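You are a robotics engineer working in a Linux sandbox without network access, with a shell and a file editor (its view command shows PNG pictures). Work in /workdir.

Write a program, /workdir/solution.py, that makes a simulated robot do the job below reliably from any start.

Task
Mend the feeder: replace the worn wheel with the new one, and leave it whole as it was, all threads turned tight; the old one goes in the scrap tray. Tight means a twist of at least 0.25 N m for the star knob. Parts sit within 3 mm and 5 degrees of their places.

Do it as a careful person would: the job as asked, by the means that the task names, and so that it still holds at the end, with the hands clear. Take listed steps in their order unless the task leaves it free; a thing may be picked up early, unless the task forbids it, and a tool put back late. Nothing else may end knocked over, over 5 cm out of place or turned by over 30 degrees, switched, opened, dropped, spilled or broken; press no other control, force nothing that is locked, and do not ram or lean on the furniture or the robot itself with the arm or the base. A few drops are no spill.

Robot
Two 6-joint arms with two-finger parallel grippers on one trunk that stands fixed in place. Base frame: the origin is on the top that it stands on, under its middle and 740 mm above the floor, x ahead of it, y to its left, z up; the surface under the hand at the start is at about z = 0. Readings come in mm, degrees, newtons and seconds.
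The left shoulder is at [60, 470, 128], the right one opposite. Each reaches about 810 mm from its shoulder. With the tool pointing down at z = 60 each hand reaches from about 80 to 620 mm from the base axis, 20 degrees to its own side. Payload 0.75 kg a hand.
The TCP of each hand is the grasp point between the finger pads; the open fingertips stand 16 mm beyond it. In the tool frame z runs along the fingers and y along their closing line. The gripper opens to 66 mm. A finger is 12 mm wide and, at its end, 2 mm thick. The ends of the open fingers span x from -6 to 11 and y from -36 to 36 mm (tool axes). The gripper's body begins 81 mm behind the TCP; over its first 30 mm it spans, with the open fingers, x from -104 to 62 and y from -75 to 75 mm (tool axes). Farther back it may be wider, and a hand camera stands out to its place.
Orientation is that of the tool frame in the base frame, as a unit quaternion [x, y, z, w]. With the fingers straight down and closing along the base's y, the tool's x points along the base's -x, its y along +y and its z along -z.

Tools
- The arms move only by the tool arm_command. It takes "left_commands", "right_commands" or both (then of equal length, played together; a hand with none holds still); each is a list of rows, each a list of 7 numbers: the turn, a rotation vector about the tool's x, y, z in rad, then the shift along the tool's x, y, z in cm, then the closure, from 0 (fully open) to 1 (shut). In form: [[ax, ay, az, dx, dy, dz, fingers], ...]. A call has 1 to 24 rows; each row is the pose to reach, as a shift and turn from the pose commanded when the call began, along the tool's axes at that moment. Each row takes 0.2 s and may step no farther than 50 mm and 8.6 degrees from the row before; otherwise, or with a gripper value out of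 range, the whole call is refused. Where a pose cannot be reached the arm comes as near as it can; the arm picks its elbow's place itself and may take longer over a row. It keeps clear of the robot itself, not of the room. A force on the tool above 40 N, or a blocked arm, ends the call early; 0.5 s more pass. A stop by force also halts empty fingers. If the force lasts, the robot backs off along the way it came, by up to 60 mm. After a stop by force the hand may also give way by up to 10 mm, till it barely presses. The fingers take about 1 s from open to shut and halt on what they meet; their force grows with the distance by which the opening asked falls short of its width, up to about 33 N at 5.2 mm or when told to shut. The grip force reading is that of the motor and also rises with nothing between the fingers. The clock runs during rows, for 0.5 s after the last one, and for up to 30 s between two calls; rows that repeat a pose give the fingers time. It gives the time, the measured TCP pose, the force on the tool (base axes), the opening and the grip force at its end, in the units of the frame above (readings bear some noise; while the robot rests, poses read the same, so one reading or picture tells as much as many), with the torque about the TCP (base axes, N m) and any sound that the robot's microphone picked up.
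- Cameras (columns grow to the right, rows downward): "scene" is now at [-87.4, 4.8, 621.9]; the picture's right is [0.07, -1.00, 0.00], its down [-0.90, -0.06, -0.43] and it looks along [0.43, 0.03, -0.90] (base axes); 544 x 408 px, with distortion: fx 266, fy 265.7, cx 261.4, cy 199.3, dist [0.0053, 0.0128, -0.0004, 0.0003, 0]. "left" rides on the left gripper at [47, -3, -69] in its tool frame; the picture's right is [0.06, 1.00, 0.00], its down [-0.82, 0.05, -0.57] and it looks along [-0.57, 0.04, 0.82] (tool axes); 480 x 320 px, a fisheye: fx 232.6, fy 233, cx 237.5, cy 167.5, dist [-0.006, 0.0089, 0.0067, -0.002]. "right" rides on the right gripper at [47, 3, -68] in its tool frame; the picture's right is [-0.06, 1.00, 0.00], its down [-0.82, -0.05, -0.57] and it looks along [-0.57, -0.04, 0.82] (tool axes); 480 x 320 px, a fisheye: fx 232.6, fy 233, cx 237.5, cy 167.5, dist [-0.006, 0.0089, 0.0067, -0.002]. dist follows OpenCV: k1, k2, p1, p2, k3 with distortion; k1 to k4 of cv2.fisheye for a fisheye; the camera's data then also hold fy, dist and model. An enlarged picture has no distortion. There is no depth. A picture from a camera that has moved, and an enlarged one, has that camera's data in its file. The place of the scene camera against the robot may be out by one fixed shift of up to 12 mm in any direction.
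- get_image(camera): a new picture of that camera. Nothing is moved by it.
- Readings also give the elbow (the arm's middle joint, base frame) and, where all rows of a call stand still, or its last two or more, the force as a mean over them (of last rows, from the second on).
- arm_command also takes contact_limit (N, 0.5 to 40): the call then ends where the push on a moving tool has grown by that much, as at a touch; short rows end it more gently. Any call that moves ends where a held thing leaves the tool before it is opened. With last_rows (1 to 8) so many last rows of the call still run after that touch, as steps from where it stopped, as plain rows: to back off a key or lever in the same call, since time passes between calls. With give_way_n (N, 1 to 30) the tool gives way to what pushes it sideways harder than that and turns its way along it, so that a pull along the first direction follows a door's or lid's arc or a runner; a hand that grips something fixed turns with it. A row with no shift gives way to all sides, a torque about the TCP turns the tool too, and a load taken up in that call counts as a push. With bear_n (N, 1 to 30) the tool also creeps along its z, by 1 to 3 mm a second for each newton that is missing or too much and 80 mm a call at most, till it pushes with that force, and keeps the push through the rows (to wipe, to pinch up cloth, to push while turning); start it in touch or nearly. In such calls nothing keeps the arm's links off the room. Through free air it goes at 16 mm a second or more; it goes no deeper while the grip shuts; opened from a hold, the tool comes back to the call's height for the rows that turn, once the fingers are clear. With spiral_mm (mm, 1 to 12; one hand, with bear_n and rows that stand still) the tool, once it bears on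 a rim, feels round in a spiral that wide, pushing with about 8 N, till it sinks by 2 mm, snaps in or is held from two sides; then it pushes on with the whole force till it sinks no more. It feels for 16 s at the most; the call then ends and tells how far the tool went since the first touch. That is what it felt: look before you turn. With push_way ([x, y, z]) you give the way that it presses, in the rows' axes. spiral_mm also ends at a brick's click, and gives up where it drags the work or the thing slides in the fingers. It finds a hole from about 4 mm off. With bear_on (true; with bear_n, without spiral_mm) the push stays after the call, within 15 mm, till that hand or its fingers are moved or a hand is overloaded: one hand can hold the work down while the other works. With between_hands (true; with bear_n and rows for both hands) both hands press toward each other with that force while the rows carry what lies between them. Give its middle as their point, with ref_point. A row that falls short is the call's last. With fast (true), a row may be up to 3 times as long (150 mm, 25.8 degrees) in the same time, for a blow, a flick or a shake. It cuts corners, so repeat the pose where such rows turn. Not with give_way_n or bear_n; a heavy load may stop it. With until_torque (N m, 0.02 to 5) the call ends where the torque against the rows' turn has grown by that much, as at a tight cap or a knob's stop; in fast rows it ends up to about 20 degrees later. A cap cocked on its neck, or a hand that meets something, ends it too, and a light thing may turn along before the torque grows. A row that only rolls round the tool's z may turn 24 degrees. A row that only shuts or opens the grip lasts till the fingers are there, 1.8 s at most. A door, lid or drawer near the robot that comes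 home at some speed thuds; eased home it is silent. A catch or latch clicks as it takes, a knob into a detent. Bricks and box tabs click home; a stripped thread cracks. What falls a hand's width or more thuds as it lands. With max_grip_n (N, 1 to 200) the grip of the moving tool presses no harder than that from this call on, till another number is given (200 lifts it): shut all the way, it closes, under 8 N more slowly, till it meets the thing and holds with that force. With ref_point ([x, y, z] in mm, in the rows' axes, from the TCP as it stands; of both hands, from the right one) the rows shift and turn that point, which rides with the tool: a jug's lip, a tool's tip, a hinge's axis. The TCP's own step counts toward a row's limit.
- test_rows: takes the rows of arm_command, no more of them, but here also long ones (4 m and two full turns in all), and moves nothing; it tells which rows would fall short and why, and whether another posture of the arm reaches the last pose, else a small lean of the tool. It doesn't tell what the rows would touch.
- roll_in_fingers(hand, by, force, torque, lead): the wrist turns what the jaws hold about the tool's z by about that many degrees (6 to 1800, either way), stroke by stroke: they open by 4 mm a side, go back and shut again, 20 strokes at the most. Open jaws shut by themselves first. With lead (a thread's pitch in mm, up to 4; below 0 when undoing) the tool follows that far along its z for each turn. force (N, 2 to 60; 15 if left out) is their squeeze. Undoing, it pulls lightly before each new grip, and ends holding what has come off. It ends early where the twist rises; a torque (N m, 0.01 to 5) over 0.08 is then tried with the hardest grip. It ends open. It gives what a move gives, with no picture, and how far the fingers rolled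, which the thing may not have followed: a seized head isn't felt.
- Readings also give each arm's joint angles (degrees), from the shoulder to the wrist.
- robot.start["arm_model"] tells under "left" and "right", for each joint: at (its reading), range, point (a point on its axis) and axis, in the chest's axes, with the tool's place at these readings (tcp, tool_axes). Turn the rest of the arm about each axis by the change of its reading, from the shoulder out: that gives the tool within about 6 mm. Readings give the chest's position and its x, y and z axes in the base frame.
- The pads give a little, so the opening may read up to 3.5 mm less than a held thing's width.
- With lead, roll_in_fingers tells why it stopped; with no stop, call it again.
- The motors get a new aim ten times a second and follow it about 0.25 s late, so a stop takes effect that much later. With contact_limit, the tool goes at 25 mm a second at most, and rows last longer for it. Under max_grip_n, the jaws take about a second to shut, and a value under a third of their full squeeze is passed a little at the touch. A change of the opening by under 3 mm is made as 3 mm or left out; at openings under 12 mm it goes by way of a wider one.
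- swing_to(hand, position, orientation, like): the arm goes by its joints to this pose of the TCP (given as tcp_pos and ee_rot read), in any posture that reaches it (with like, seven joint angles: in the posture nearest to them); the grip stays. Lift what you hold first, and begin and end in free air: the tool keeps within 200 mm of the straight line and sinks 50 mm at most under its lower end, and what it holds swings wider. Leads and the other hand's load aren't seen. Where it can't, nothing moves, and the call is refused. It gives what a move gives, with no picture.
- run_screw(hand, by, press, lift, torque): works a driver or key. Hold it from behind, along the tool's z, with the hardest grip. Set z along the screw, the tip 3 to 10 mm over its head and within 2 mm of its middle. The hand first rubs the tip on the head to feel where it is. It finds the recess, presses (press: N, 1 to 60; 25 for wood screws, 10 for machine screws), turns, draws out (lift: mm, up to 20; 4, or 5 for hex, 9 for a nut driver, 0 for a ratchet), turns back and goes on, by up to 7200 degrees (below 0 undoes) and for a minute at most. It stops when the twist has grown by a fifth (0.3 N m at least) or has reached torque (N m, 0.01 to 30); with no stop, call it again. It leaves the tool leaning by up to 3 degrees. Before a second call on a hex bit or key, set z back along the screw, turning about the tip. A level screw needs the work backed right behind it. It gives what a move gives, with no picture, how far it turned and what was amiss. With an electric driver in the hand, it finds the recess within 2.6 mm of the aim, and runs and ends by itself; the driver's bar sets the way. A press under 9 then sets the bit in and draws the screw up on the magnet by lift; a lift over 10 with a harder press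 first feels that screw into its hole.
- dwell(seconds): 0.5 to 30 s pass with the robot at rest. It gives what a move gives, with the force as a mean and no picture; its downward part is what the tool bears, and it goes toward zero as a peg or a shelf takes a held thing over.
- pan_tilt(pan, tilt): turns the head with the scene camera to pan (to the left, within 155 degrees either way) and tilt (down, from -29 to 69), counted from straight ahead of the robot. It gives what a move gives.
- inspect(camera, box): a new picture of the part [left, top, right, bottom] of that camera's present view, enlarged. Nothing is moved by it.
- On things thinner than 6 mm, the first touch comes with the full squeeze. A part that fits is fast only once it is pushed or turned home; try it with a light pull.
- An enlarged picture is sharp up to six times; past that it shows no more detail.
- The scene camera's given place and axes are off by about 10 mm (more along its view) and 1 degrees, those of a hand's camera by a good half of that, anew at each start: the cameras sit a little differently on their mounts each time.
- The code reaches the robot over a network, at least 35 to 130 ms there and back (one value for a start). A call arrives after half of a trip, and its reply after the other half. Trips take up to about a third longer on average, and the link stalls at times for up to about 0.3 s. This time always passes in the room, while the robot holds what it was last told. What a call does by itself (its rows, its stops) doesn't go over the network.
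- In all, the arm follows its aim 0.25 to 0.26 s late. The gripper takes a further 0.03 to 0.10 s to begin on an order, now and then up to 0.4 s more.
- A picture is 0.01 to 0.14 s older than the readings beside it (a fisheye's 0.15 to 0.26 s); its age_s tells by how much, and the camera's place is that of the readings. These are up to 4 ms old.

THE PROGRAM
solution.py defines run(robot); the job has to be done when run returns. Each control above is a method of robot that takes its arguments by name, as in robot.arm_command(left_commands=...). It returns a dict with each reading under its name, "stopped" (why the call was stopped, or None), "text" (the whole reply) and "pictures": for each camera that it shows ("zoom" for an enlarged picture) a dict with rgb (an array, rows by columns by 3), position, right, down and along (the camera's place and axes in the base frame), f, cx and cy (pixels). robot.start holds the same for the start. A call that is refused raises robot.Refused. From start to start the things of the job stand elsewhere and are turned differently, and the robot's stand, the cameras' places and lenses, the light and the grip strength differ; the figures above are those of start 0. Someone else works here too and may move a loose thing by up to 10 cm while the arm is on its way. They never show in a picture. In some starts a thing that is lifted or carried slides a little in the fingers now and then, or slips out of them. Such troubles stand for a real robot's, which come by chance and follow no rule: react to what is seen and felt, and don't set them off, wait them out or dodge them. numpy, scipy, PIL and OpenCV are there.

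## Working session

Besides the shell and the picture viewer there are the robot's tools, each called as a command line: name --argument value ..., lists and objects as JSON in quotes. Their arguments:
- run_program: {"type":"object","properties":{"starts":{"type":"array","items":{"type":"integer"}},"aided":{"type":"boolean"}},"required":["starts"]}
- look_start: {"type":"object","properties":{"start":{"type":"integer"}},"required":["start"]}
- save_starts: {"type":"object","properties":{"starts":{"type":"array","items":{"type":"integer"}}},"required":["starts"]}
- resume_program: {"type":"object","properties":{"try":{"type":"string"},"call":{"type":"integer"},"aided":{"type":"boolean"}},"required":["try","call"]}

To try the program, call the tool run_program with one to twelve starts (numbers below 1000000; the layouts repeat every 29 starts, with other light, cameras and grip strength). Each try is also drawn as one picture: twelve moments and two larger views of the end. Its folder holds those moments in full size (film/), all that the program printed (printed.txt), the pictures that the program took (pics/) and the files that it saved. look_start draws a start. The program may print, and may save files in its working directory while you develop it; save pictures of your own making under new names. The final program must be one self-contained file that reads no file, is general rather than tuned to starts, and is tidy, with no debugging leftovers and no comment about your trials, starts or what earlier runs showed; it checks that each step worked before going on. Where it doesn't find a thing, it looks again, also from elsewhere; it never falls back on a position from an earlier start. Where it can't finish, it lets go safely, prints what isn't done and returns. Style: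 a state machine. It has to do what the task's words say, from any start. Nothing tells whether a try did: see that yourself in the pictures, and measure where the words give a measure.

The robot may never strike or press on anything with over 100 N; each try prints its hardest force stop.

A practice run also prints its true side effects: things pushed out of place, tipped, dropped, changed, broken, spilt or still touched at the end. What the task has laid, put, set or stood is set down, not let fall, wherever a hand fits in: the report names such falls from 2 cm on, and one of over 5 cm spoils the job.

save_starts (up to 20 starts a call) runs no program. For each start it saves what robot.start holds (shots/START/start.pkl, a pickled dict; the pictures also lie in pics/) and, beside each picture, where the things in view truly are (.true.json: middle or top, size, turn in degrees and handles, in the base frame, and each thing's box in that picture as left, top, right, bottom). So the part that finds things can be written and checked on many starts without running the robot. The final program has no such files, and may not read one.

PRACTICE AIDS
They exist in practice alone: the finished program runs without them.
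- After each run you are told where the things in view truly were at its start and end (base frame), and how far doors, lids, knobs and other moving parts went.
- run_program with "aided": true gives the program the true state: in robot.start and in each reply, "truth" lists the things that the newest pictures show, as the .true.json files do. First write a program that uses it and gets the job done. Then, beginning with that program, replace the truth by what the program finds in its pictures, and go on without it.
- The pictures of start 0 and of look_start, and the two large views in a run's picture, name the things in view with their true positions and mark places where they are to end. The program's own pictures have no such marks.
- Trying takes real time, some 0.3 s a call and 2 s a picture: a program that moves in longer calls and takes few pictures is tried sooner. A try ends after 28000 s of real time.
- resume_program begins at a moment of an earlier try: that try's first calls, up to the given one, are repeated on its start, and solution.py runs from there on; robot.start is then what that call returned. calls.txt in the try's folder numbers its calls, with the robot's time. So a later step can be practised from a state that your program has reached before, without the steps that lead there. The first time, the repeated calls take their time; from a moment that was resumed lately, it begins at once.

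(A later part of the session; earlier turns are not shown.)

run_program --starts '[4,5,6,7,8,9,10,11,12,13,14,15]'

```text
start 4: the program ran to its end; ended at 893 s after 760 calls; force stops 0; side effects: none; picture: runs/018_start4/film.png
truly, at the start (base frame, mm): strap feeder middle [194.0, 83.0, 42.0], turned -118.0 degrees; new wheel middle [260.0, -137.0, 12.0], turned -46.0 degrees; bridge plate middle [195.0, 85.0, 73.0], turned -118.0 degrees; star knob middle [163.0, 23.0, 77.0], turned -118.0 degrees; worn wheel middle [207.0, 108.0, 46.0], turned -118.0 degrees; scrap tray top [236.0, 354.0, 4.0], turned -117.0 degrees; scrap tray middle [236.0, 354.0, 20.0], turned -117.0 degrees; leaflet middle [531.0, 154.0, 133.0], turned -81.0 degrees
truly, at the end (base frame, mm): strap feeder middle [194.0, 83.0, 42.0], turned -118.0 degrees; new wheel middle [207.0, 108.0, 46.0], turned 62.0 degrees; bridge plate middle [196.0, 84.0, 73.0], turned -118.0 degrees; star knob middle [163.0, 23.0, 77.0], turned -84.0 degrees; worn wheel middle [234.0, 353.0, 16.0], turned 153.0 degrees; scrap tray top [236.0, 354.0, 4.0], turned -117.0 degrees; scrap tray middle [236.0, 354.0, 20.0], turned -117.0 degrees; supplies carton middle [590.0, -425.0, 65.0], turned -86.0 degrees; tape roll middle [600.0, 605.0, 24.0], turned 0.0 degrees
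right sees star knob 0.85/121 off [-0.22  0.27 -0.31  0.15  0.   -7.63] sd [0.16 0.29 0.25 0.69 0.59 0.6 ] exp 6.5 0.3s
   [732] knob_height 0.35
   [734] roll -72 False gap 34.8 F [-0.5 -4.3 -0.5] T [-0.19 -0.19  0.16]
   [736] roll 72 False gap 49.8 F [-1.3 -5.2 -0.4] T [ 0.01 -0.04 -0.09]
    [737] #143 right sees star knob 0.84/119 off [-0.23  0.15 -0.17 -0.02  0.   -7.  ] sd [0.16 0.29 0.25 0.67 0.57 0.59] exp 6.6 0.3s
   [737] knob_height 0.18
   [739] roll -72 False gap 36.8 F [-2.  -6.5 -0.1] T [-0.18 -0.15  0.13]
   [741] roll 72 False gap 49.8 F [-2.2 -5.8 -0.8] T [ 0.02 -0.1  -0.11]
    [742] #144 right sees star knob 0.84/120 off [-0.26  0.49 -0.32  0.08 -0.05 -6.59] sd [0.16 0.28 0.25 0.66 0.58 0.59] exp 6.7 0.3s
   [742] knob_height -0.15
   [744] STOPPED stopped in row 5 (right hand): the torque grew by the amount asked; the commanded pose is now the measured one
   [744] roll -72 True gap 34.2 F [-0.3  2.7  1.9] T [-0.15  0.01 -0.53]
   [747] pull_tight 0.47 running 0.14
   [751] regain_aim right [ 0.06 -2.02 -1.01  0.04  0.05  0.44] [ 0.   -1.22 -0.52  0.    0.    0.  ]
   [752] travel right [ 167.57   40.29  127.8  -108.  ] miss [ 0.56  0.15  0.09 -0.01 -0.2  -0.03] J7 6 stretch 540 gap 50.0
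    [753] #145 right sees feeder 0.87/161 off [ 0.69  0.   -0.25  0.15 -0.   -0.05] sd [0.12 0.15 0.19 0.15 0.21 0.08] exp 8.4 0.3s
    [754] #146 right sees star knob 0.70/104 off [ 0.06  0.52 -0.1  -0.15 -0.09 33.93] sd [0.24 0.26 0.36 0.69 0.75 0.5 ] exp 1.0 0.3s
The star knob is tight, with 0.47 N m.
== [754] survey  t=996s
   [756] travel right [ 240.1 -479.3  230.   180. ] miss [ 1.82 -0.12  1.28 -0.04 -0.36 -0.22] J7 -3 stretch 351 gap 50.0
    [758] #147 scene sees feeder 0.87/206 off [-6.45 -2.35 14.32  0.64  0.02 -0.02] sd [0.53 0.23 0.88 0.18 0.21 0.09] exp 10.0 0.3s
   [758] find feeder True [ 198.6   100.8     0.   -117.15]
    [759] #148 scene sees scrap tray 0.67/137 off [ 0.95  6.62 -5.54 -0.95  0.28  0.75] sd [ 5.33  8.75 11.83  1.29  0.57  0.16] exp 10.0 0.2s
   [759] find scrap tray True [232.34 370.82   0.    63.32]
    [760] #149 scene sees worn wheel 0.84/120 off [ -9.21 -10.81  17.77   0.56   0.24   0.47] sd [1.52 1.8  2.6  0.67 0.72 1.71] exp 10.0 0.1s
   [760] find worn wheel True [238.11 378.42   4.   153.44]
The feeder is mended.
right sag [ 0.   -0.44 -0.52  0.    0.    0.  ] band [0.25 0.45 0.42 0.18 0.22 0.3 ]
left sag [ 0.   -0.42 -0.52  0.    0.    0.  ] band [0.25 0.44 0.42 0.18 0.22 0.3 ]
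calls 760 real 1003s cpu 37s

start 5: the program ran to its end; ended at 851 s after 773 calls; force stops 0; side effects: none; picture: runs/018_start5/film.png
truly, at the start (base frame, mm): strap feeder middle [203.0, -139.0, 42.0], turned -96.0 degrees; new wheel middle [412.0, -341.0, 12.0], turned -161.0 degrees; bridge plate middle [203.0, -137.0, 73.0], turned -96.0 degrees; star knob middle [196.0, -207.0, 77.0], turned -96.0 degrees; worn wheel middle [206.0, -111.0, 46.0], turned -96.0 degrees; scrap tray top [290.0, 99.0, 4.0], turned -87.0 degrees; tape roll middle [600.0, 455.0, 24.0], turned 0.0 degrees; supplies carton middle [590.0, -575.0, 65.0], turned -86.0 degrees; leaflet middle [521.0, -49.0, 133.0], turned -96.0 degrees
truly, at the end (base frame, mm): strap feeder middle [203.0, -139.0, 42.0], turned -96.0 degrees; new wheel middle [206.0, -112.0, 46.0], turned -6.0 degrees; bridge plate middle [204.0, -137.0, 73.0], turned -96.0 degrees; star knob middle [196.0, -207.0, 77.0], turned -63.0 degrees; worn wheel middle [291.0, 100.0, 16.0], turned -147.0 degrees; scrap tray top [290.0, 99.0, 4.0], turned -87.0 degrees; supplies carton middle [590.0, -575.0, 65.0], turned -86.0 degrees; tape roll middle [600.0, 455.0, 24.0], turned 0.0 degrees; scrap tray middle [290.0, 99.0, 20.0], turned -87.0 degrees
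] roll -72 False gap 34.2 F [-3.2 -1.4 -0.7] T [-0.25 -0.47  0.17]
   [741] roll 71 False gap 50.2 F [ 0.5 -1.3 -2.4] T [ 0.07 -0.08 -0.1 ]
    [742] #142 right sees star knob 0.82/114 off [-0.69 -0.13 -0.23 -0.54 -0.03 -7.1 ] sd [0.2  0.27 0.27 0.72 0.6  0.6 ] exp 6.6 0.3s
   [742] knob_height 0.58
   [744] settle right [ 0.13 -1.09 -0.03 -0.13  0.16 -0.77] F [-0.5 -2.5  1.5]
   [746] roll -72 False gap 36.9 F [2.8 3.7 1.8] T [-0.07  0.24  0.11]
   [748] roll 71 False gap 49.8 F [-0.1 -0.2  0.9] T [ 0.1  -0.05 -0.08]
    [749] #143 right sees star knob 0.86/111 off [-0.37 -0.15 -0.25  0.    0.35 -6.82] sd [0.2  0.28 0.27 0.82 0.66 0.62] exp 6.7 0.3s
   [749] knob_height 0.33
   [750] settle right [ 0.28 -0.02 -1.06  0.07  0.05 -0.67] F [ 1.6  5.2 -1. ]
   [752] STOPPED stopped in row 5 (right hand): the torque grew by the amount asked; the commanded pose is now the measured one
   [752] roll -72 True gap 34.3 F [ 1.   2.9 -0.3] T [-0.35  0.3  -0.45]
   [760] pull_tight 0.46 running 0.17
   [764] regain_aim right [ 0.09 -1.08 -0.98  0.02  0.14  0.44] [ 0.   -0.73 -0.52  0.    0.    0.  ]
   [765] travel right [ 196.08 -202.97  127.8   -84.  ] miss [-0.52 -0.48 -0.92 -0.11  0.1  -0.2 ] J7 -33 stretch 362 gap 50.2
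    [766] #144 right sees feeder 0.94/175 off [ 0.24 -0.66 -0.26 -0.11 -0.09  0.02] sd [0.12 0.14 0.2  0.12 0.24 0.08] exp 8.5 0.1s
    [767] #145 right sees star knob 0.79/108 off [ -0.2    0.18   0.19  -0.49   0.02 -39.01] sd [0.19 0.28 0.36 0.78 0.7  0.51] exp 1.0 0.2s
The star knob is tight, with 0.46 N m.
== [767] survey  t=970s
   [769] travel right [ 240.2 -479.2  230.   180. ] miss [ 2.35 -0.8  -0.33  0.19 -0.01 -0.18] J7 -3 stretch 354 gap 50.2
    [771] #146 scene sees feeder 0.93/232 off [-0.75  0.36  1.73  0.06  0.08  0.01] sd [0.31 0.19 0.55 0.15 0.15 0.09] exp 10.0 0.2s
   [771] find feeder True [ 203.75 -135.4     0.    -96.47]
    [772] #147 scene sees scrap tray 0.79/161 off [ 7.9   0.24  0.77  0.2  -2.95 -0.15] sd [0.57 0.24 0.76 0.28 0.18 0.15] exp 10.0 0.2s
   [772] find scrap tray True [292.04 101.93   0.    92.81]
    [773] #148 scene sees worn wheel 0.91/134 off [-1.8  -0.49  3.02  0.12 -0.38  0.02] sd [2.   0.63 2.82 0.86 0.93 1.93] exp 10.0 0.1s
   [773] find worn wheel True [ 294.1   102.81    4.   -147.5 ]
The feeder is mended.
right sag [ 0.   -0.45 -0.52  0.    0.    0.  ] band [0.25 0.46 0.42 0.18 0.22 0.3 ]
left sag [ 0.   -0.43 -0.52  0.    0.    0.  ] band [0.25 0.45 0.42 0.18 0.22 0.3 ]
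calls 773 real 977s cpu 36s

start 6: the program ran to its end; ended at 824 s after 717 calls; force stops 0; side effects: none; picture: runs/018_start6/film.png
truly, at the start (base frame, mm): strap feeder middle [157.0, -19.0, 42.0], turned -106.0 degrees; new wheel middle [376.0, -182.0, 12.0], turned -146.0 degrees; bridge plate middle [157.0, -17.0, 73.0], turned -106.0 degrees; star knob middle [138.0, -84.0, 77.0], turned -106.0 degrees; worn wheel middle [164.0, 8.0, 46.0], turned -106.0 degrees; scrap tray top [215.0, 290.0, 4.0], turned -88.0 degrees; leaflet middle [533.0, 92.0, 133.0], turned -84.0 degrees; scrap tray middle [215.0, 290.0, 20.0], turned -88.0 degrees
truly, at the end (base frame, mm): strap feeder middle [157.0, -19.0, 42.0], turned -106.0 degrees; new wheel middle [164.0, 8.0, 46.0], turned -106.0 degrees; bridge plate middle [157.0, -18.0, 73.0], turned -106.0 degrees; star knob middle [138.0, -84.0, 77.0], turned -72.0 degrees; worn wheel middle [215.0, 290.0, 16.0], turned -43.0 degrees; scrap tray top [215.0, 290.0, 4.0], turned -88.0 degrees; scrap tray middle [215.0, 290.0, 20.0], turned -88.0 degrees; supplies carton middle [590.0, -475.0, 65.0], turned -86.0 degrees; tape roll middle [600.0, 555.0, 24.0], turned 0.0 degrees
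 0.24 -4.68] sd [0.18 0.23 0.21 0.77 0.61 0.48] exp 6.5 0.3s
   [688] knob_height 1.23
   [690] roll -72 False gap 34.7 F [0.4 0.1 5. ] T [-0.31 -0.02  0.19]
   [692] roll 72 False gap 49.7 F [-0.4  0.4  1.9] T [-0.12 -0.03 -0.06]
    [693] #137 right sees star knob 0.84/124 off [-0.38  0.27 -0.23 -0.19 -0.02 -4.69] sd [0.18 0.23 0.21 0.73 0.6  0.48] exp 6.6 0.3s
   [693] knob_height 1.00
   [695] settle right [ 0.15 -0.56  0.2  -0.26 -0.03 -0.38] F [ 0.  -1.4 -0.9]
   [697] roll -72 False gap 36.8 F [-0.6 -3.   1. ] T [-0.17 -0.13  0.13]
   [699] roll 71 False gap 49.8 F [-1.2 -4.  -0.3] T [ 0.11 -0.05 -0.12]
    [700] #138 right sees star knob 0.80/120 off [-0.04  0.07 -0.38  0.    0.25 -5.03] sd [0.17 0.23 0.21 0.78 0.61 0.48] exp 6.7 0.3s
   [700] knob_height 0.62
   [702] STOPPED stopped in row 5 (right hand): the torque grew by the amount asked; the commanded pose is now the measured one
   [702] roll -72 True gap 34.2 F [-1.9 -1.9  0.6] T [ 0.07 -0.49 -0.57]
   [704] pull_tight 0.47 running 0.18
   [708] regain_aim right [-0.03 -1.41 -1.01  0.09  0.05  0.23] [ 0.   -0.96 -0.52  0.    0.    0.  ]
   [709] travel right [148.84 -73.84 127.8  -96.  ] miss [-0.17 -0.98 -2.78 -0.55  0.11 -0.11] J7 -7 stretch 440 gap 50.1
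    [710] #139 right sees feeder 0.93/183 off [ 0.27 -0.08 -0.05  0.    0.02 -0.1 ] sd [0.12 0.13 0.18 0.13 0.2  0.07] exp 8.4 0.3s
    [711] #140 right sees star knob 0.79/119 off [-0.04  0.14  0.27 -0.22 -0.1  34.12] sd [0.18 0.24 0.31 0.8  0.65 0.42] exp 1.0 0.2s
The star knob is tight, with 0.47 N m.
== [711] survey  t=970s
   [713] travel right [ 240.  -479.5  230.   180. ] miss [ 1.26  0.68  0.99 -0.09 -0.32 -0.11] J7 -3 stretch 344 gap 50.1
    [715] #141 scene sees feeder 0.95/253 off [-4.27  0.15 10.59  1.14 -1.03  0.01] sd [0.26 0.11 0.48 0.17 0.18 0.08] exp 10.0 0.3s
   [715] find feeder True [ 168.36   -8.7     0.   -106.69]
    [716] #142 scene sees scrap tray 0.88/179 off [ 3.85  3.71 -7.77  1.3  -0.83 -0.01] sd [0.56 0.55 0.91 0.18 0.17 0.09] exp 10.0 0.2s
   [716] find scrap tray True [227.16 302.28   0.    91.96]
    [717] #143 scene sees worn wheel 0.92/137 off [-9.35 -9.12 18.33  1.49 -1.24 -0.04] sd [1.36 1.28 2.27 0.65 0.75 1.74] exp 10.0 0.1s
   [717] find worn wheel True [234.39 309.39   4.   -42.98]
The feeder is mended.
right sag [ 0.   -0.41 -0.52  0.    0.    0.  ] band [0.25 0.44 0.42 0.18 0.22 0.3 ]
left sag [ 0.   -0.39 -0.52  0.    0.    0.  ] band [0.25 0.43 0.42 0.18 0.22 0.3 ]
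calls 717 real 976s cpu 35s

start 7: the program ran to its end; ended at 321 s after 302 calls; force stops 0; side effects: none; picture: runs/018_start7/film.png
truly, at the start (base frame, mm): strap feeder middle [263.0, -103.0, 42.0], turned -107.0 degrees; new wheel middle [123.0, -124.0, 12.0], turned 118.0 degrees; bridge plate middle [264.0, -101.0, 73.0], turned -107.0 degrees; star knob middle [244.0, -168.0, 77.0], turned -107.0 degrees; worn wheel middle [271.0, -76.0, 46.0], turned -107.0 degrees; scrap tray top [136.0, 130.0, 4.0], turned -92.0 degrees; leaflet middle [478.0, -50.0, 133.0], turned -94.0 degrees; scrap tray middle [136.0, 130.0, 20.0], turned -92.0 degrees; supplies carton middle [540.0, -575.0, 65.0], turned -86.0 degrees
truly, at the end (base frame, mm): strap feeder middle [263.0, -104.0, 42.0], turned -107.0 degrees; new wheel middle [123.0, -124.0, 12.0], turned 118.0 degrees; bridge plate middle [333.0, -379.0, 13.0], turned -81.0 degrees; star knob middle [205.0, -285.0, 10.0], turned -121.0 degrees; worn wheel middle [271.0, -77.0, 46.0], turned -107.0 degrees; scrap tray top [136.0, 130.0, 4.0], turned -92.0 degrees; supplies carton middle [540.0, -575.0, 65.0], turned -86.0 degrees; tape roll middle [550.0, 455.0, 24.0], turned 0.0 degrees; scrap tray middle [136.0, 130.0, 20.0], turned -92.0 degrees
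 right sees bridge plate 0.63/93 BAD off [-0.09 -0.04 -0.06 -0.07  0.47 -0.04] sd [0.22 0.3  0.17 0.32 1.04 0.14] exp 6.0 0.9s
Could not free the hands: the bridge plate has shifted in the fingers.
== [281] recover  t=352s
   [281] spot_for bridge plate [ 344. -392.    0.  -80.] None
   [282] travel right [ 345.77 -387.06   48.33 -170.  ] miss [0.03 0.74 0.18 0.2  0.04 0.21] J7 7 stretch 311 gap 24.3
    [283] #57 right sees bridge plate 0.66/97 BAD off [-0.1  -0.04 -0.04 -0.1   0.53 -0.06] sd [0.23 0.26 0.17 0.31 1.08 0.14] exp 2.0 0.2s
    [284] #58 right sees bridge plate 0.64/94 BAD off [-0.1  -0.05 -0.05 -0.08  0.46 -0.07] sd [0.23 0.29 0.17 0.32 1.07 0.14] exp 6.0 1.0s
Could not free the hands: the bridge plate has shifted in the fingers.
== [284] recover  t=357s
   [284] spot_for bridge plate [ 344. -392.    0.  -80.] None
   [285] travel right [ 345.77 -387.06   48.33 -170.  ] miss [ 0.48  0.75  0.06  0.22 -0.07  0.21] J7 7 stretch 311 gap 24.3
    [286] #59 right sees bridge plate 0.65/96 BAD off [-0.09 -0.01 -0.05 -0.11  0.5  -0.07] sd [0.23 0.27 0.17 0.31 1.08 0.14] exp 2.0 0.2s
    [287] #60 right sees bridge plate 0.65/96 BAD off [-0.09 -0.06 -0.04 -0.06  0.4  -0.06] sd [0.23 0.3  0.17 0.33 1.08 0.14] exp 6.0 0.9s
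Could not free the hands: the bridge plate has shifted in the fingers.
== [287] recover  t=362s
   [287] spot_for bridge plate [ 344. -392.    0.  -80.] None
   [288] travel right [ 345.77 -387.06   48.33 -170.  ] miss [ 0.67 -0.82 -0.19 -0.14 -0.12 -0.37] J7 6 stretch 311 gap 24.3
    [289] #61 right sees bridge plate 0.64/94 BAD off [-0.09  0.01 -0.05 -0.13  0.48 -0.08] sd [0.22 0.27 0.17 0.31 1.05 0.14] exp 2.0 0.2s
    [290] #62 right sees bridge plate 0.64/94 BAD off [-0.08 -0.07 -0.05 -0.06  0.4  -0.06] sd [0.22 0.29 0.17 0.32 1.05 0.14] exp 6.0 0.8s
Could not free the hands: the bridge plate has shifted in the fingers.
== [290] give_up  t=366s
   [299] slide right left 15.1 push 5 [ -0.31   0.02 -15.12   0.03   0.13  -0.04] F [-0.7  1.8  9.4] drag [6.2 6.4 4.9] [1.5 2.6 5.3]
   [302] travel right [ 239.9 -479.5  230.   180. ] miss [ 1.83 -2.39 -0.46  0.06 -0.15 -0.11] J7 -2 stretch 344 gap 36.4
Not done: put the worn wheel in the scrap tray; fit the new wheel; put the bridge plate back; put the star knob back; tighten the star knob.
right sag [ 0.   -0.39 -0.52  0.    0.    0.  ] band [0.25 0.43 0.42 0.18 0.22 0.3 ]
left sag [ 0.   -0.44 -0.52  0.    0.    0.  ] band [0.25 0.45 0.42 0.18 0.22 0.3 ]
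calls 302 real 379s cpu 19s

start 8: the program ran to its end; ended at 863 s after 767 calls; force stops 0; side effects: none; picture: runs/018_start8/film.png
truly, at the start (base frame, mm): strap feeder middle [329.0, -7.0, 42.0], turned -114.0 degrees; new wheel middle [314.0, -200.0, 12.0], turned 25.0 degrees; bridge plate middle [330.0, -5.0, 73.0], turned -114.0 degrees; star knob middle [302.0, -70.0, 77.0], turned -114.0 degrees; worn wheel middle [341.0, 18.0, 46.0], turned -114.0 degrees; scrap tray top [351.0, 217.0, 4.0], turned -97.0 degrees; scrap tray middle [351.0, 217.0, 20.0], turned -97.0 degrees; leaflet middle [557.0, 66.0, 133.0], turned -87.0 degrees
truly, at the end (base frame, mm): strap feeder middle [329.0, -7.0, 42.0], turned -114.0 degrees; new wheel middle [341.0, 19.0, 46.0], turned 67.0 degrees; bridge plate middle [331.0, -5.0, 73.0], turned -114.0 degrees; star knob middle [302.0, -70.0, 77.0], turned -73.0 degrees; worn wheel middle [351.0, 216.0, 16.0], turned 143.0 degrees; scrap tray top [351.0, 217.0, 4.0], turned -97.0 degrees; scrap tray middle [351.0, 217.0, 20.0], turned -97.0 degrees; supplies carton middle [590.0, -525.0, 65.0], turned -86.0 degrees; tape roll middle [600.0, 505.0, 24.0], turned 0.0 degrees
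.1]
   [734] roll -72 False gap 34.2 F [-2.7 -7.1 -5.3] T [0.19 0.09 0.14]
   [736] roll 71 False gap 50.2 F [-1.7 -2.5 -3.8] T [ 0.01 -0.03 -0.12]
    [737] #138 right sees star knob 0.83/120 off [-0.38 -0.32 -0.15 -0.71  0.15 -3.88] sd [0.17 0.25 0.23 0.7  0.6  0.51] exp 6.7 0.3s
   [737] knob_height 0.84
   [741] settle right [ 0.14  0.06  1.79  0.16 -0.23  0.5 ] F [ 4.6  7.9 -2.7]
   [743] roll -72 False gap 36.5 F [ 5.8  9.3 -0.2] T [-0.08  0.08  0.13]
   [745] roll 72 False gap 49.6 F [ 7.4 11.   0. ] T [-0.13  0.02 -0.11]
    [746] #139 right sees star knob 0.81/119 off [-0.16  0.21 -0.02 -0.31  0.22 -3.75] sd [0.17 0.25 0.22 0.73 0.61 0.53] exp 6.8 0.3s
   [746] knob_height 0.81
   [747] settle right [ 0.85  0.26  0.89 -0.09 -0.23  0.08] F [ -6.4 -10.4  -0.5]
   [749] STOPPED stopped in row 5 (right hand): the torque grew by the amount asked; the commanded pose is now the measured one
   [749] roll -72 True gap 34.2 F [-3.6 -3.6 -1. ] T [ 0.17 -0.05 -0.57]
   [754] pull_tight 0.56 running 0.15
   [758] regain_aim right [-0.02 -1.87 -1.12  0.09 -0.06  0.55] [ 0.   -1.14 -0.52  0.    0.    0.  ]
   [759] travel right [295.04 -69.38 127.8  -96.  ] miss [-0.46 -1.17  0.77  0.05 -0.07 -0.12] J7 -25 stretch 507 gap 50.2
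    [760] #140 right sees feeder 0.93/173 off [-0.02 -0.24  0.06  0.05  0.08  0.01] sd [0.13 0.13 0.2  0.16 0.24 0.08] exp 8.5 0.1s
    [761] #141 right sees star knob 0.75/106 off [-0.19 -0.19  0.67 -0.97  0.57 40.85] sd [0.18 0.29 0.33 0.84 0.62 0.43] exp 1.0 0.2s
The star knob is tight, with 0.56 N m.
== [761] survey  t=958s
   [763] travel right [ 239.9 -479.5  230.   180. ] miss [ 1.57 -0.51 -0.23  0.09 -0.01 -0.19] J7 -3 stretch 355 gap 50.2
    [765] #142 scene sees feeder 0.86/205 off [ 4.21 -0.06 -6.49  0.42  0.81  0.01] sd [0.62 0.12 0.8  0.17 0.17 0.11] exp 10.0 0.3s
   [765] find feeder True [ 322.49   -7.16    0.   -113.81]
    [766] #143 scene sees scrap tray 0.98/199 off [ 4.37  2.19 -6.4   0.38  0.83  0.  ] sd [0.66 0.37 0.82 0.15 0.14 0.09] exp 10.0 0.2s
   [766] find scrap tray True [344.01 214.     0.    83.04]
    [767] #144 scene sees worn wheel 1.00/128 off [ 3.3   1.65 -4.78  0.29  1.16  0.05] sd [2.2  1.16 2.86 0.73 0.68 1.83] exp 10.0 0.1s
   [767] find worn wheel True [345.18 214.2    4.   143.08]
The feeder is mended.
right sag [ 0.   -0.45 -0.52  0.    0.    0.  ] band [0.25 0.45 0.42 0.18 0.22 0.3 ]
left sag [ 0.   -0.45 -0.52  0.    0.    0.  ] band [0.25 0.46 0.42 0.18 0.22 0.3 ]
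calls 767 real 965s cpu 35s

start 9: the program ran to its end; ended at 824 s after 719 calls; force stops 0; side effects: none; picture: runs/018_start9/film.png
truly, at the start (base frame, mm): strap feeder middle [193.0, 51.0, 42.0], turned -122.0 degrees; new wheel middle [225.0, -154.0, 12.0], turned -57.0 degrees; bridge plate middle [194.0, 53.0, 73.0], turned -122.0 degrees; star knob middle [158.0, -7.0, 77.0], turned -122.0 degrees; worn wheel middle [208.0, 75.0, 46.0], turned -122.0 degrees; scrap tray top [273.0, 308.0, 4.0], turned -89.0 degrees; leaflet middle [491.0, -34.0, 133.0], turned -93.0 degrees; scrap tray middle [273.0, 308.0, 20.0], turned -89.0 degrees
truly, at the end (base frame, mm): strap feeder middle [193.0, 51.0, 42.0], turned -122.0 degrees; new wheel middle [208.0, 75.0, 46.0], turned 59.0 degrees; bridge plate middle [194.0, 52.0, 73.0], turned -122.0 degrees; star knob middle [158.0, -7.0, 77.0], turned -82.0 degrees; worn wheel middle [273.0, 309.0, 16.0], turned -14.0 degrees; scrap tray top [273.0, 308.0, 4.0], turned -89.0 degrees; scrap tray middle [273.0, 308.0, 20.0], turned -89.0 degrees; supplies carton middle [590.0, -475.0, 65.0], turned -86.0 degrees; tape roll middle [600.0, 555.0, 24.0], turned 0.0 degrees
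690] settle right [-0.91  0.3  -0.49 -0.04  0.03  0.43] F [ 2.9 12.4  0.1]
   [692] roll -72 False gap 34.6 F [ 4.2 10.9  0.7] T [-0.23 -0.04  0.14]
   [694] roll 72 False gap 50.4 F [ 0.4  2.7 -3. ] T [ 0.12 -0.06 -0.1 ]
    [695] #138 right sees star knob 0.75/110 off [-0.11 -0.48 -0.4  -0.26 -0.24 -3.96] sd [0.16 0.26 0.23 0.72 0.59 0.49] exp 6.6 0.3s
   [695] knob_height 0.85
   [696] settle right [ 0.09  0.28 -0.99 -0.04  0.03  0.11] F [ -2.7 -10.9  -1.1]
   [698] roll -72 False gap 36.7 F [-0.9 -3.3  1.6] T [-0.22 -0.24  0.21]
   [700] roll 71 False gap 49.9 F [0.1 2.5 1.3] T [-0.13  0.03 -0.13]
    [701] #139 right sees star knob 0.82/121 off [-0.22 -0.34 -0.08 -0.71  0.25 -1.65] sd [0.16 0.26 0.22 0.74 0.55 0.49] exp 6.7 0.3s
   [701] knob_height 0.77
   [703] STOPPED stopped in row 5 (right hand): the torque grew by the amount asked; the commanded pose is now the measured one
   [703] roll -72 True gap 34.3 F [-0.4  4.6  2.3] T [-0.12  0.02 -0.49]
   [706] pull_tight 0.46 running 0.14
   [710] regain_aim right [ 0.02 -1.87 -0.92 -0.    0.09  0.24] [ 0.   -1.16 -0.52  0.    0.    0.  ]
   [711] travel right [ 139.09  -17.18  127.8  -108.  ] miss [-0.52 -0.79  1.69  0.09  0.06 -0.04] J7 8 stretch 514 gap 50.2
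    [712] #140 right sees feeder 0.92/179 off [-0.04 -0.54 -0.33 -0.2   0.15 -0.01] sd [0.12 0.12 0.18 0.16 0.19 0.07] exp 8.3 0.2s
    [713] #141 right sees star knob 0.73/110 off [ -0.1    0.04   0.33  -0.39   0.01 -32.87] sd [0.2  0.25 0.32 0.79 0.66 0.43] exp 1.0 0.2s
The star knob is tight, with 0.46 N m.
== [713] survey  t=968s
   [715] travel right [ 239.9 -479.2  230.   180. ] miss [ 1.99 -1.22  2.18 -0.01  0.05 -0.07] J7 -3 stretch 364 gap 50.2
    [717] #142 scene sees feeder 0.93/238 off [-4.54 -0.69 11.06 -0.47  0.59  0.03] sd [0.48 0.15 0.84 0.19 0.22 0.09] exp 10.0 0.3s
   [717] find feeder True [ 175.67   40.14    0.   -122.55]
    [718] #143 scene sees scrap tray 0.99/201 off [-3.56 -3.09  6.51 -0.49  0.54 -0.  ] sd [0.54 0.49 0.83 0.15 0.15 0.09] exp 10.0 0.1s
   [718] find scrap tray True [258.73 297.29   0.    89.87]
    [719] #144 scene sees worn wheel 0.90/133 off [-5.14 -4.52  9.32 -0.67  1.1  -0.86] sd [1.82 1.59 2.9  0.81 0.85 1.99] exp 10.0 0.1s
   [719] find worn wheel True [259.99 298.95   4.   -15.12]
The feeder is mended.
right sag [ 0.   -0.5  -0.52  0.    0.    0.  ] band [0.25 0.47 0.42 0.18 0.22 0.3 ]
left sag [ 0.   -0.47 -0.52  0.    0.    0.  ] band [0.25 0.47 0.42 0.18 0.22 0.3 ]
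calls 719 real 975s cpu 36s

start 10: the program ran to its end; ended at 773 s after 700 calls; force stops 0; side effects: none; picture: runs/018_start10/film.png
truly, at the start (base frame, mm): strap feeder middle [183.0, -31.0, 42.0], turned -40.0 degrees; new wheel middle [283.0, -201.0, 12.0], turned 3.0 degrees; bridge plate middle [181.0, -29.0, 73.0], turned -40.0 degrees; star knob middle [235.0, -75.0, 77.0], turned -40.0 degrees; worn wheel middle [162.0, -12.0, 46.0], turned -40.0 degrees; scrap tray top [260.0, 235.0, 4.0], turned -86.0 degrees; leaflet middle [505.0, -128.0, 133.0], turned -101.0 degrees; scrap tray middle [260.0, 235.0, 20.0], turned -86.0 degrees
truly, at the end (base frame, mm): strap feeder middle [183.0, -32.0, 42.0], turned -41.0 degrees; new wheel middle [162.0, -13.0, 46.0], turned 49.0 degrees; bridge plate middle [181.0, -30.0, 73.0], turned -41.0 degrees; star knob middle [234.0, -76.0, 77.0], turned -7.0 degrees; worn wheel middle [261.0, 234.0, 16.0], turned 3.0 degrees; scrap tray top [260.0, 235.0, 4.0], turned -86.0 degrees; scrap tray middle [260.0, 235.0, 20.0], turned -86.0 degrees; supplies carton middle [590.0, -525.0, 65.0], turned -86.0 degrees; tape roll middle [600.0, 505.0, 24.0], turned 0.0 degrees
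 [0.28 0.15 0.22 0.57 0.77 0.49] exp 6.5 0.3s
   [671] knob_height 1.13
   [673] roll -72 False gap 36.7 F [-1.  -2.8 -0.6] T [ 0.17 -0.1   0.14]
   [675] roll 72 False gap 49.7 F [-0.8 -2.6  1.3] T [ 0.01 -0.1  -0.06]
    [676] #137 right sees star knob 0.80/117 off [ 0.26 -0.62 -0.19  0.04 -0.55 11.54] sd [0.28 0.15 0.23 0.56 0.77 0.48] exp 6.6 0.3s
   [676] knob_height 0.94
   [678] roll -72 False gap 35.1 F [2.8 2.5 3.2] T [-0.2   0.07  0.16]
   [680] roll 72 False gap 50.3 F [-0.8 -1.3  0.4] T [-0.02 -0.04 -0.06]
    [681] #138 right sees star knob 0.80/117 off [ 0.33 -0.28 -0.2  -0.09 -0.46 13.03] sd [0.27 0.15 0.22 0.56 0.77 0.47] exp 6.7 0.3s
   [681] knob_height 0.74
   [683] settle right [ 0.33 -0.09  0.29  0.1  -0.08  0.25] F [ 3.   6.9 -2.6]
   [685] STOPPED stopped in row 7 (right hand): the torque grew by the amount asked; the commanded pose is now the measured one
   [685] roll -72 True gap 35.3 F [ 0.5 -1.8  0.1] T [ 0.15  0.04 -0.17]
   [687] pull_tight 0.65 running 0.13
   [691] regain_aim right [-0.07 -1.68 -1.02 -0.16 -0.02  0.54] [ 0.   -1.05 -0.52  0.    0.    0.  ]
   [692] travel right [249.71 -58.16 127.8  -24.  ] miss [-0.43 -1.28 -1.99 -0.19  0.28 -0.26] J7 -91 stretch 475 gap 50.3
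    [693] #139 right sees feeder 0.91/174 off [-0.02  0.37 -0.31 -0.07  0.08 -0.07] sd [0.13 0.12 0.2  0.23 0.22 0.08] exp 8.3 0.2s
    [694] #140 right sees star knob 0.82/108 off [ -0.52   0.1    0.06   0.31   0.04 -38.29] sd [0.2  0.23 0.33 0.78 0.65 0.5 ] exp 1.0 0.2s
The star knob is tight, with 0.65 N m.
== [694] survey  t=920s
   [696] travel right [ 240.2 -479.4  230.   180. ] miss [ 0.88 -0.63  0.16 -0.12 -0.21 -0.19] J7 -3 stretch 340 gap 50.3
    [698] #141 scene sees feeder 0.93/238 off [-5.98 -0.86 12.78  1.25 -1.   -0.74] sd [0.52 0.13 0.87 0.2  0.22 0.09] exp 10.0 0.3s
   [698] find feeder True [197.59 -14.48   0.   -39.96]
    [699] #142 scene sees scrap tray 0.81/166 off [  3.22   6.62 -14.34   2.67   1.57   1.32] sd [0.68 0.56 1.02 0.26 0.16 0.13] exp 10.0 0.2s
   [699] find scrap tray True [268.1  253.79   0.    94.96]
    [700] #143 scene sees worn wheel 0.89/129 off [-11.94  -8.57  20.47   1.45  -1.21  -0.01] sd [1.49 1.06 2.19 0.65 0.71 1.62] exp 10.0 0.1s
   [700] find worn wheel True [279.93 259.77   4.     3.1 ]
The feeder is mended.
right sag [ 0.   -0.38 -0.52  0.    0.    0.  ] band [0.25 0.43 0.42 0.18 0.22 0.3 ]
left sag [ 0.   -0.42 -0.52  0.    0.    0.  ] band [0.25 0.45 0.42 0.18 0.22 0.3 ]
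calls 700 real 928s cpu 35s

start 11: the program ran to its end; ended at 822 s after 750 calls; force stops 0; side effects: none; picture: runs/018_start11/film.png
truly, at the start (base frame, mm): strap feeder middle [329.0, 21.0, 42.0], turned -62.0 degrees; new wheel middle [150.0, 40.0, 12.0], turned -136.0 degrees; bridge plate middle [328.0, 23.0, 73.0], turned -62.0 degrees; star knob middle [361.0, -39.0, 77.0], turned -62.0 degrees; worn wheel middle [315.0, 46.0, 46.0], turned -62.0 degrees; scrap tray top [242.0, 309.0, 4.0], turned -94.0 degrees; leaflet middle [563.0, -75.0, 133.0], turned -90.0 degrees; scrap tray middle [242.0, 309.0, 20.0], turned -94.0 degrees; tape roll middle [600.0, 555.0, 24.0], turned 0.0 degrees
truly, at the end (base frame, mm): strap feeder middle [328.0, 20.0, 42.0], turned -63.0 degrees; new wheel middle [314.0, 45.0, 46.0], turned 118.0 degrees; bridge plate middle [327.0, 21.0, 73.0], turned -63.0 degrees; star knob middle [359.0, -40.0, 77.0], turned -27.0 degrees; worn wheel middle [242.0, 309.0, 16.0], turned -64.0 degrees; scrap tray top [242.0, 309.0, 4.0], turned -94.0 degrees; scrap tray middle [242.0, 309.0, 20.0], turned -94.0 degrees; supplies carton middle [590.0, -475.0, 65.0], turned -86.0 degrees; tape roll middle [600.0, 555.0, 24.0], turned 0.0 degrees
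-1.25  9.43] sd [0.25 0.17 0.24 0.62 0.74 0.46] exp 6.5 0.3s
   [721] knob_height 1.36
   [723] roll -72 False gap 36.4 F [ 0.  -0.1 -0.3] T [ 0.11 -0.36  0.17]
   [725] roll 72 False gap 50.3 F [6.4 9.4 0.4] T [-0.05  0.09 -0.1 ]
    [726] #147 right sees star knob 0.83/120 off [ 1.18  0.86 -0.08 -0.38 -1.69  8.75] sd [0.23 0.17 0.24 0.62 0.69 0.46] exp 6.6 0.3s
   [726] knob_height 1.29
   [728] roll -72 False gap 35.4 F [ 2.9  3.6 -0.3] T [ 0.04 -0.15  0.12]
   [730] roll 72 False gap 50.7 F [ 1.4  2.8 -1.6] T [-0.1   0.   -0.08]
    [731] #148 right sees star knob 0.81/120 off [-0.13  0.07 -0.49 -0.4  -1.17 10.52] sd [0.24 0.17 0.24 0.6  0.68 0.45] exp 6.7 0.3s
   [731] knob_height 0.80
   [733] settle right [-0.28  0.52  0.75  0.3   0.09 -0.22] F [-5.4 -8.6 -0.6]
   [735] STOPPED stopped in row 6 (right hand): the torque grew by the amount asked; the commanded pose is now the measured one
   [735] roll -72 True gap 34.7 F [4.  5.9 4.9] T [-0.07  0.08 -0.23]
   [737] pull_tight 0.48 running 0.13
   [741] regain_aim right [ 0.01 -2.   -0.95 -0.06  0.05  0.04] [ 0.   -1.28 -0.52  0.    0.    0.  ]
   [742] travel right [376.54 -25.78 127.8  -48.  ] miss [-0.19 -0.62  1.12 -0.04  0.04  0.21] J7 -77 stretch 561 gap 49.6
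    [743] #149 right sees feeder 0.93/179 off [-0.31 -0.23 -0.1  -0.09  0.08 -0.07] sd [0.13 0.12 0.19 0.16 0.23 0.08] exp 8.4 0.2s
    [744] #150 right sees star knob 0.83/123 off [ 0.19  0.08  0.24 -0.54 -0.05 35.34] sd [0.19 0.2  0.32 0.7  0.65 0.44] exp 1.0 0.2s
The star knob is tight, with 0.48 N m.
== [744] survey  t=948s
   [746] travel right [ 240.1 -479.5  230.   180. ] miss [ 1.72 -0.59  0.41  0.16  0.03 -0.12] J7 -3 stretch 338 gap 49.6
    [748] #151 scene sees feeder 0.88/213 off [-11.97  -1.95  16.44   0.49  -0.6   -0.76] sd [0.6  0.14 0.73 0.17 0.18 0.12] exp 10.0 0.3s
   [748] find feeder True [343.88  33.86   0.   -61.29]
    [749] #152 scene sees scrap tray 0.88/179 off [ 3.01  2.97 -5.75  1.05 -0.16  0.  ] sd [0.65 0.62 1.   0.16 0.19 0.1 ] exp 10.0 0.2s
   [749] find scrap tray True [245.68 323.21   0.    86.9 ]
    [750] #153 scene sees worn wheel 0.92/138 off [-9.79 -9.63 18.16  0.58 -0.41 -0.  ] sd [1.39 1.33 2.23 0.61 0.74 1.8 ] exp 10.0 0.1s
   [750] find worn wheel True [252.75 329.72   4.   -63.52]
The feeder is mended.
right sag [ 0.   -0.37 -0.52  0.    0.    0.  ] band [0.25 0.43 0.42 0.18 0.22 0.3 ]
left sag [ 0.   -0.41 -0.52  0.    0.    0.  ] band [0.25 0.44 0.42 0.18 0.22 0.3 ]
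calls 750 real 955s cpu 37s

start 12: the program ran to its end; ended at 765 s after 715 calls; force stops 0; side effects: none; picture: runs/018_start12/film.png
truly, at the start (base frame, mm): strap feeder middle [141.0, -49.0, 42.0], turned -91.0 degrees; new wheel middle [279.0, -1.0, 12.0], turned -61.0 degrees; bridge plate middle [141.0, -47.0, 73.0], turned -91.0 degrees; star knob middle [139.0, -117.0, 77.0], turned -91.0 degrees; worn wheel middle [141.0, -21.0, 46.0], turned -91.0 degrees; scrap tray top [222.0, 254.0, 4.0], turned -69.0 degrees; leaflet middle [449.0, -53.0, 133.0], turned -95.0 degrees; scrap tray middle [222.0, 254.0, 20.0], turned -69.0 degrees
truly, at the end (base frame, mm): strap feeder middle [141.0, -49.0, 42.0], turned -91.0 degrees; new wheel middle [142.0, -21.0, 46.0], turned -91.0 degrees; bridge plate middle [141.0, -46.0, 73.0], turned -91.0 degrees; star knob middle [139.0, -117.0, 77.0], turned -61.0 degrees; worn wheel middle [222.0, 254.0, 16.0], turned -9.0 degrees; scrap tray top [222.0, 254.0, 4.0], turned -69.0 degrees; scrap tray middle [222.0, 254.0, 20.0], turned -69.0 degrees; supplies carton middle [540.0, -475.0, 65.0], turned -86.0 degrees; tape roll middle [550.0, 555.0, 24.0], turned 0.0 degrees
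3.78] sd [0.16 0.22 0.19 0.72 0.59 0.51] exp 6.5 0.3s
   [682] knob_height 1.25
   [684] settle right [-0.74 -0.32 -0.14 -0.16  0.03 -0.17] F [1.2 3.1 3.1]
   [686] roll -72 False gap 34.2 F [ 2.1 -2.   0.4] T [0.15 0.33 0.09]
   [688] roll 71 False gap 50.2 F [-0.4 -0.9  1.5] T [ 0.16  0.01 -0.11]
    [689] #138 right sees star knob 0.88/124 off [ -0.14  -0.14  -0.59  -0.26   0.24 -15.42] sd [0.17 0.22 0.19 0.72 0.61 0.49] exp 6.6 0.3s
   [689] knob_height 0.67
   [691] roll -72 False gap 36.8 F [ 1.4  1.7 -0.5] T [-0.03 -0.22  0.17]
   [693] roll 72 False gap 49.6 F [0.6 2.3 1.6] T [-0.13 -0.05 -0.12]
    [694] #139 right sees star knob 0.81/116 off [ -0.73   0.43  -0.13  -0.16   0.34 -12.54] sd [0.18 0.22 0.18 0.7  0.61 0.48] exp 6.7 0.3s
   [694] knob_height 0.54
   [696] STOPPED stopped in row 5 (right hand): the torque grew by the amount asked; the commanded pose is now the measured one
   [696] roll -72 True gap 34.2 F [-1.5  0.3 -0.5] T [ 0.09 -0.44 -0.43]
   [702] pull_tight 0.47 running 0.17
   [706] regain_aim right [-0.18 -1.29 -1.14  0.2   0.25  0.36] [ 0.   -0.89 -0.52  0.    0.    0.  ]
   [707] travel right [ 131.8  -119.81  127.8   -84.  ] miss [ 1.44 -1.02 -1.6  -0.44 -0.03 -0.23] J7 -18 stretch 416 gap 50.2
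    [708] #140 right sees feeder 0.90/204 off [-0.54  0.16 -0.12 -0.07 -0.01  0.09] sd [0.09 0.12 0.16 0.11 0.2  0.06] exp 8.4 0.3s
    [709] #141 right sees star knob 0.84/124 off [-0.15 -0.22  0.67 -0.67  0.45 30.76] sd [0.19 0.21 0.27 0.69 0.65 0.41] exp 1.0 0.2s
The star knob is tight, with 0.47 N m.
== [709] survey  t=899s
   [711] travel right [ 239.9 -479.4  230.   180. ] miss [ 1.73 -1.41 -1.    0.02 -0.2  -0.35] J7 -3 stretch 359 gap 50.2
    [713] #142 scene sees feeder 0.94/245 off [-3.28  0.79  9.48  0.23  0.73 -0.  ] sd [0.21 0.11 0.44 0.16 0.16 0.07] exp 10.0 0.3s
   [713] find feeder True [132.98 -51.82   0.   -90.99]
    [714] #143 scene sees scrap tray 0.95/194 off [-4.85 -4.2  10.3   0.48 -2.03  0.01] sd [0.52 0.53 0.9  0.32 0.16 0.16] exp 10.0 0.1s
   [714] find scrap tray True [211.83 255.19   0.   110.36]
    [715] #144 scene sees worn wheel 0.88/126 off [-4.44 -3.86  9.36  0.52  0.48 -0.34] sd [1.36 1.17 2.41 0.69 0.74 1.66] exp 10.0 0.1s
   [715] find worn wheel True [213.81 256.59   4.    -9.11]
The feeder is mended.
right sag [ 0.   -0.47 -0.52  0.    0.    0.  ] band [0.25 0.47 0.42 0.18 0.22 0.3 ]
left sag [ 0.   -0.46 -0.52  0.    0.    0.  ] band [0.25 0.46 0.42 0.18 0.22 0.3 ]
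calls 715 real 906s cpu 36s

start 13: the program ran to its end; ended at 859 s after 731 calls; force stops 0; side effects: none; picture: runs/018_start13/film.png
truly, at the start (base frame, mm): strap feeder middle [307.0, -45.0, 42.0], turned -41.0 degrees; new wheel middle [229.0, -342.0, 12.0], turned 88.0 degrees; bridge plate middle [305.0, -44.0, 73.0], turned -41.0 degrees; star knob middle [358.0, -90.0, 77.0], turned -41.0 degrees; worn wheel middle [286.0, -27.0, 46.0], turned -41.0 degrees; scrap tray top [237.0, 241.0, 4.0], turned -101.0 degrees; leaflet middle [548.0, 10.0, 133.0], turned -91.0 degrees; scrap tray middle [237.0, 241.0, 20.0], turned -101.0 degrees; supplies carton middle [590.0, -525.0, 65.0], turned -86.0 degrees
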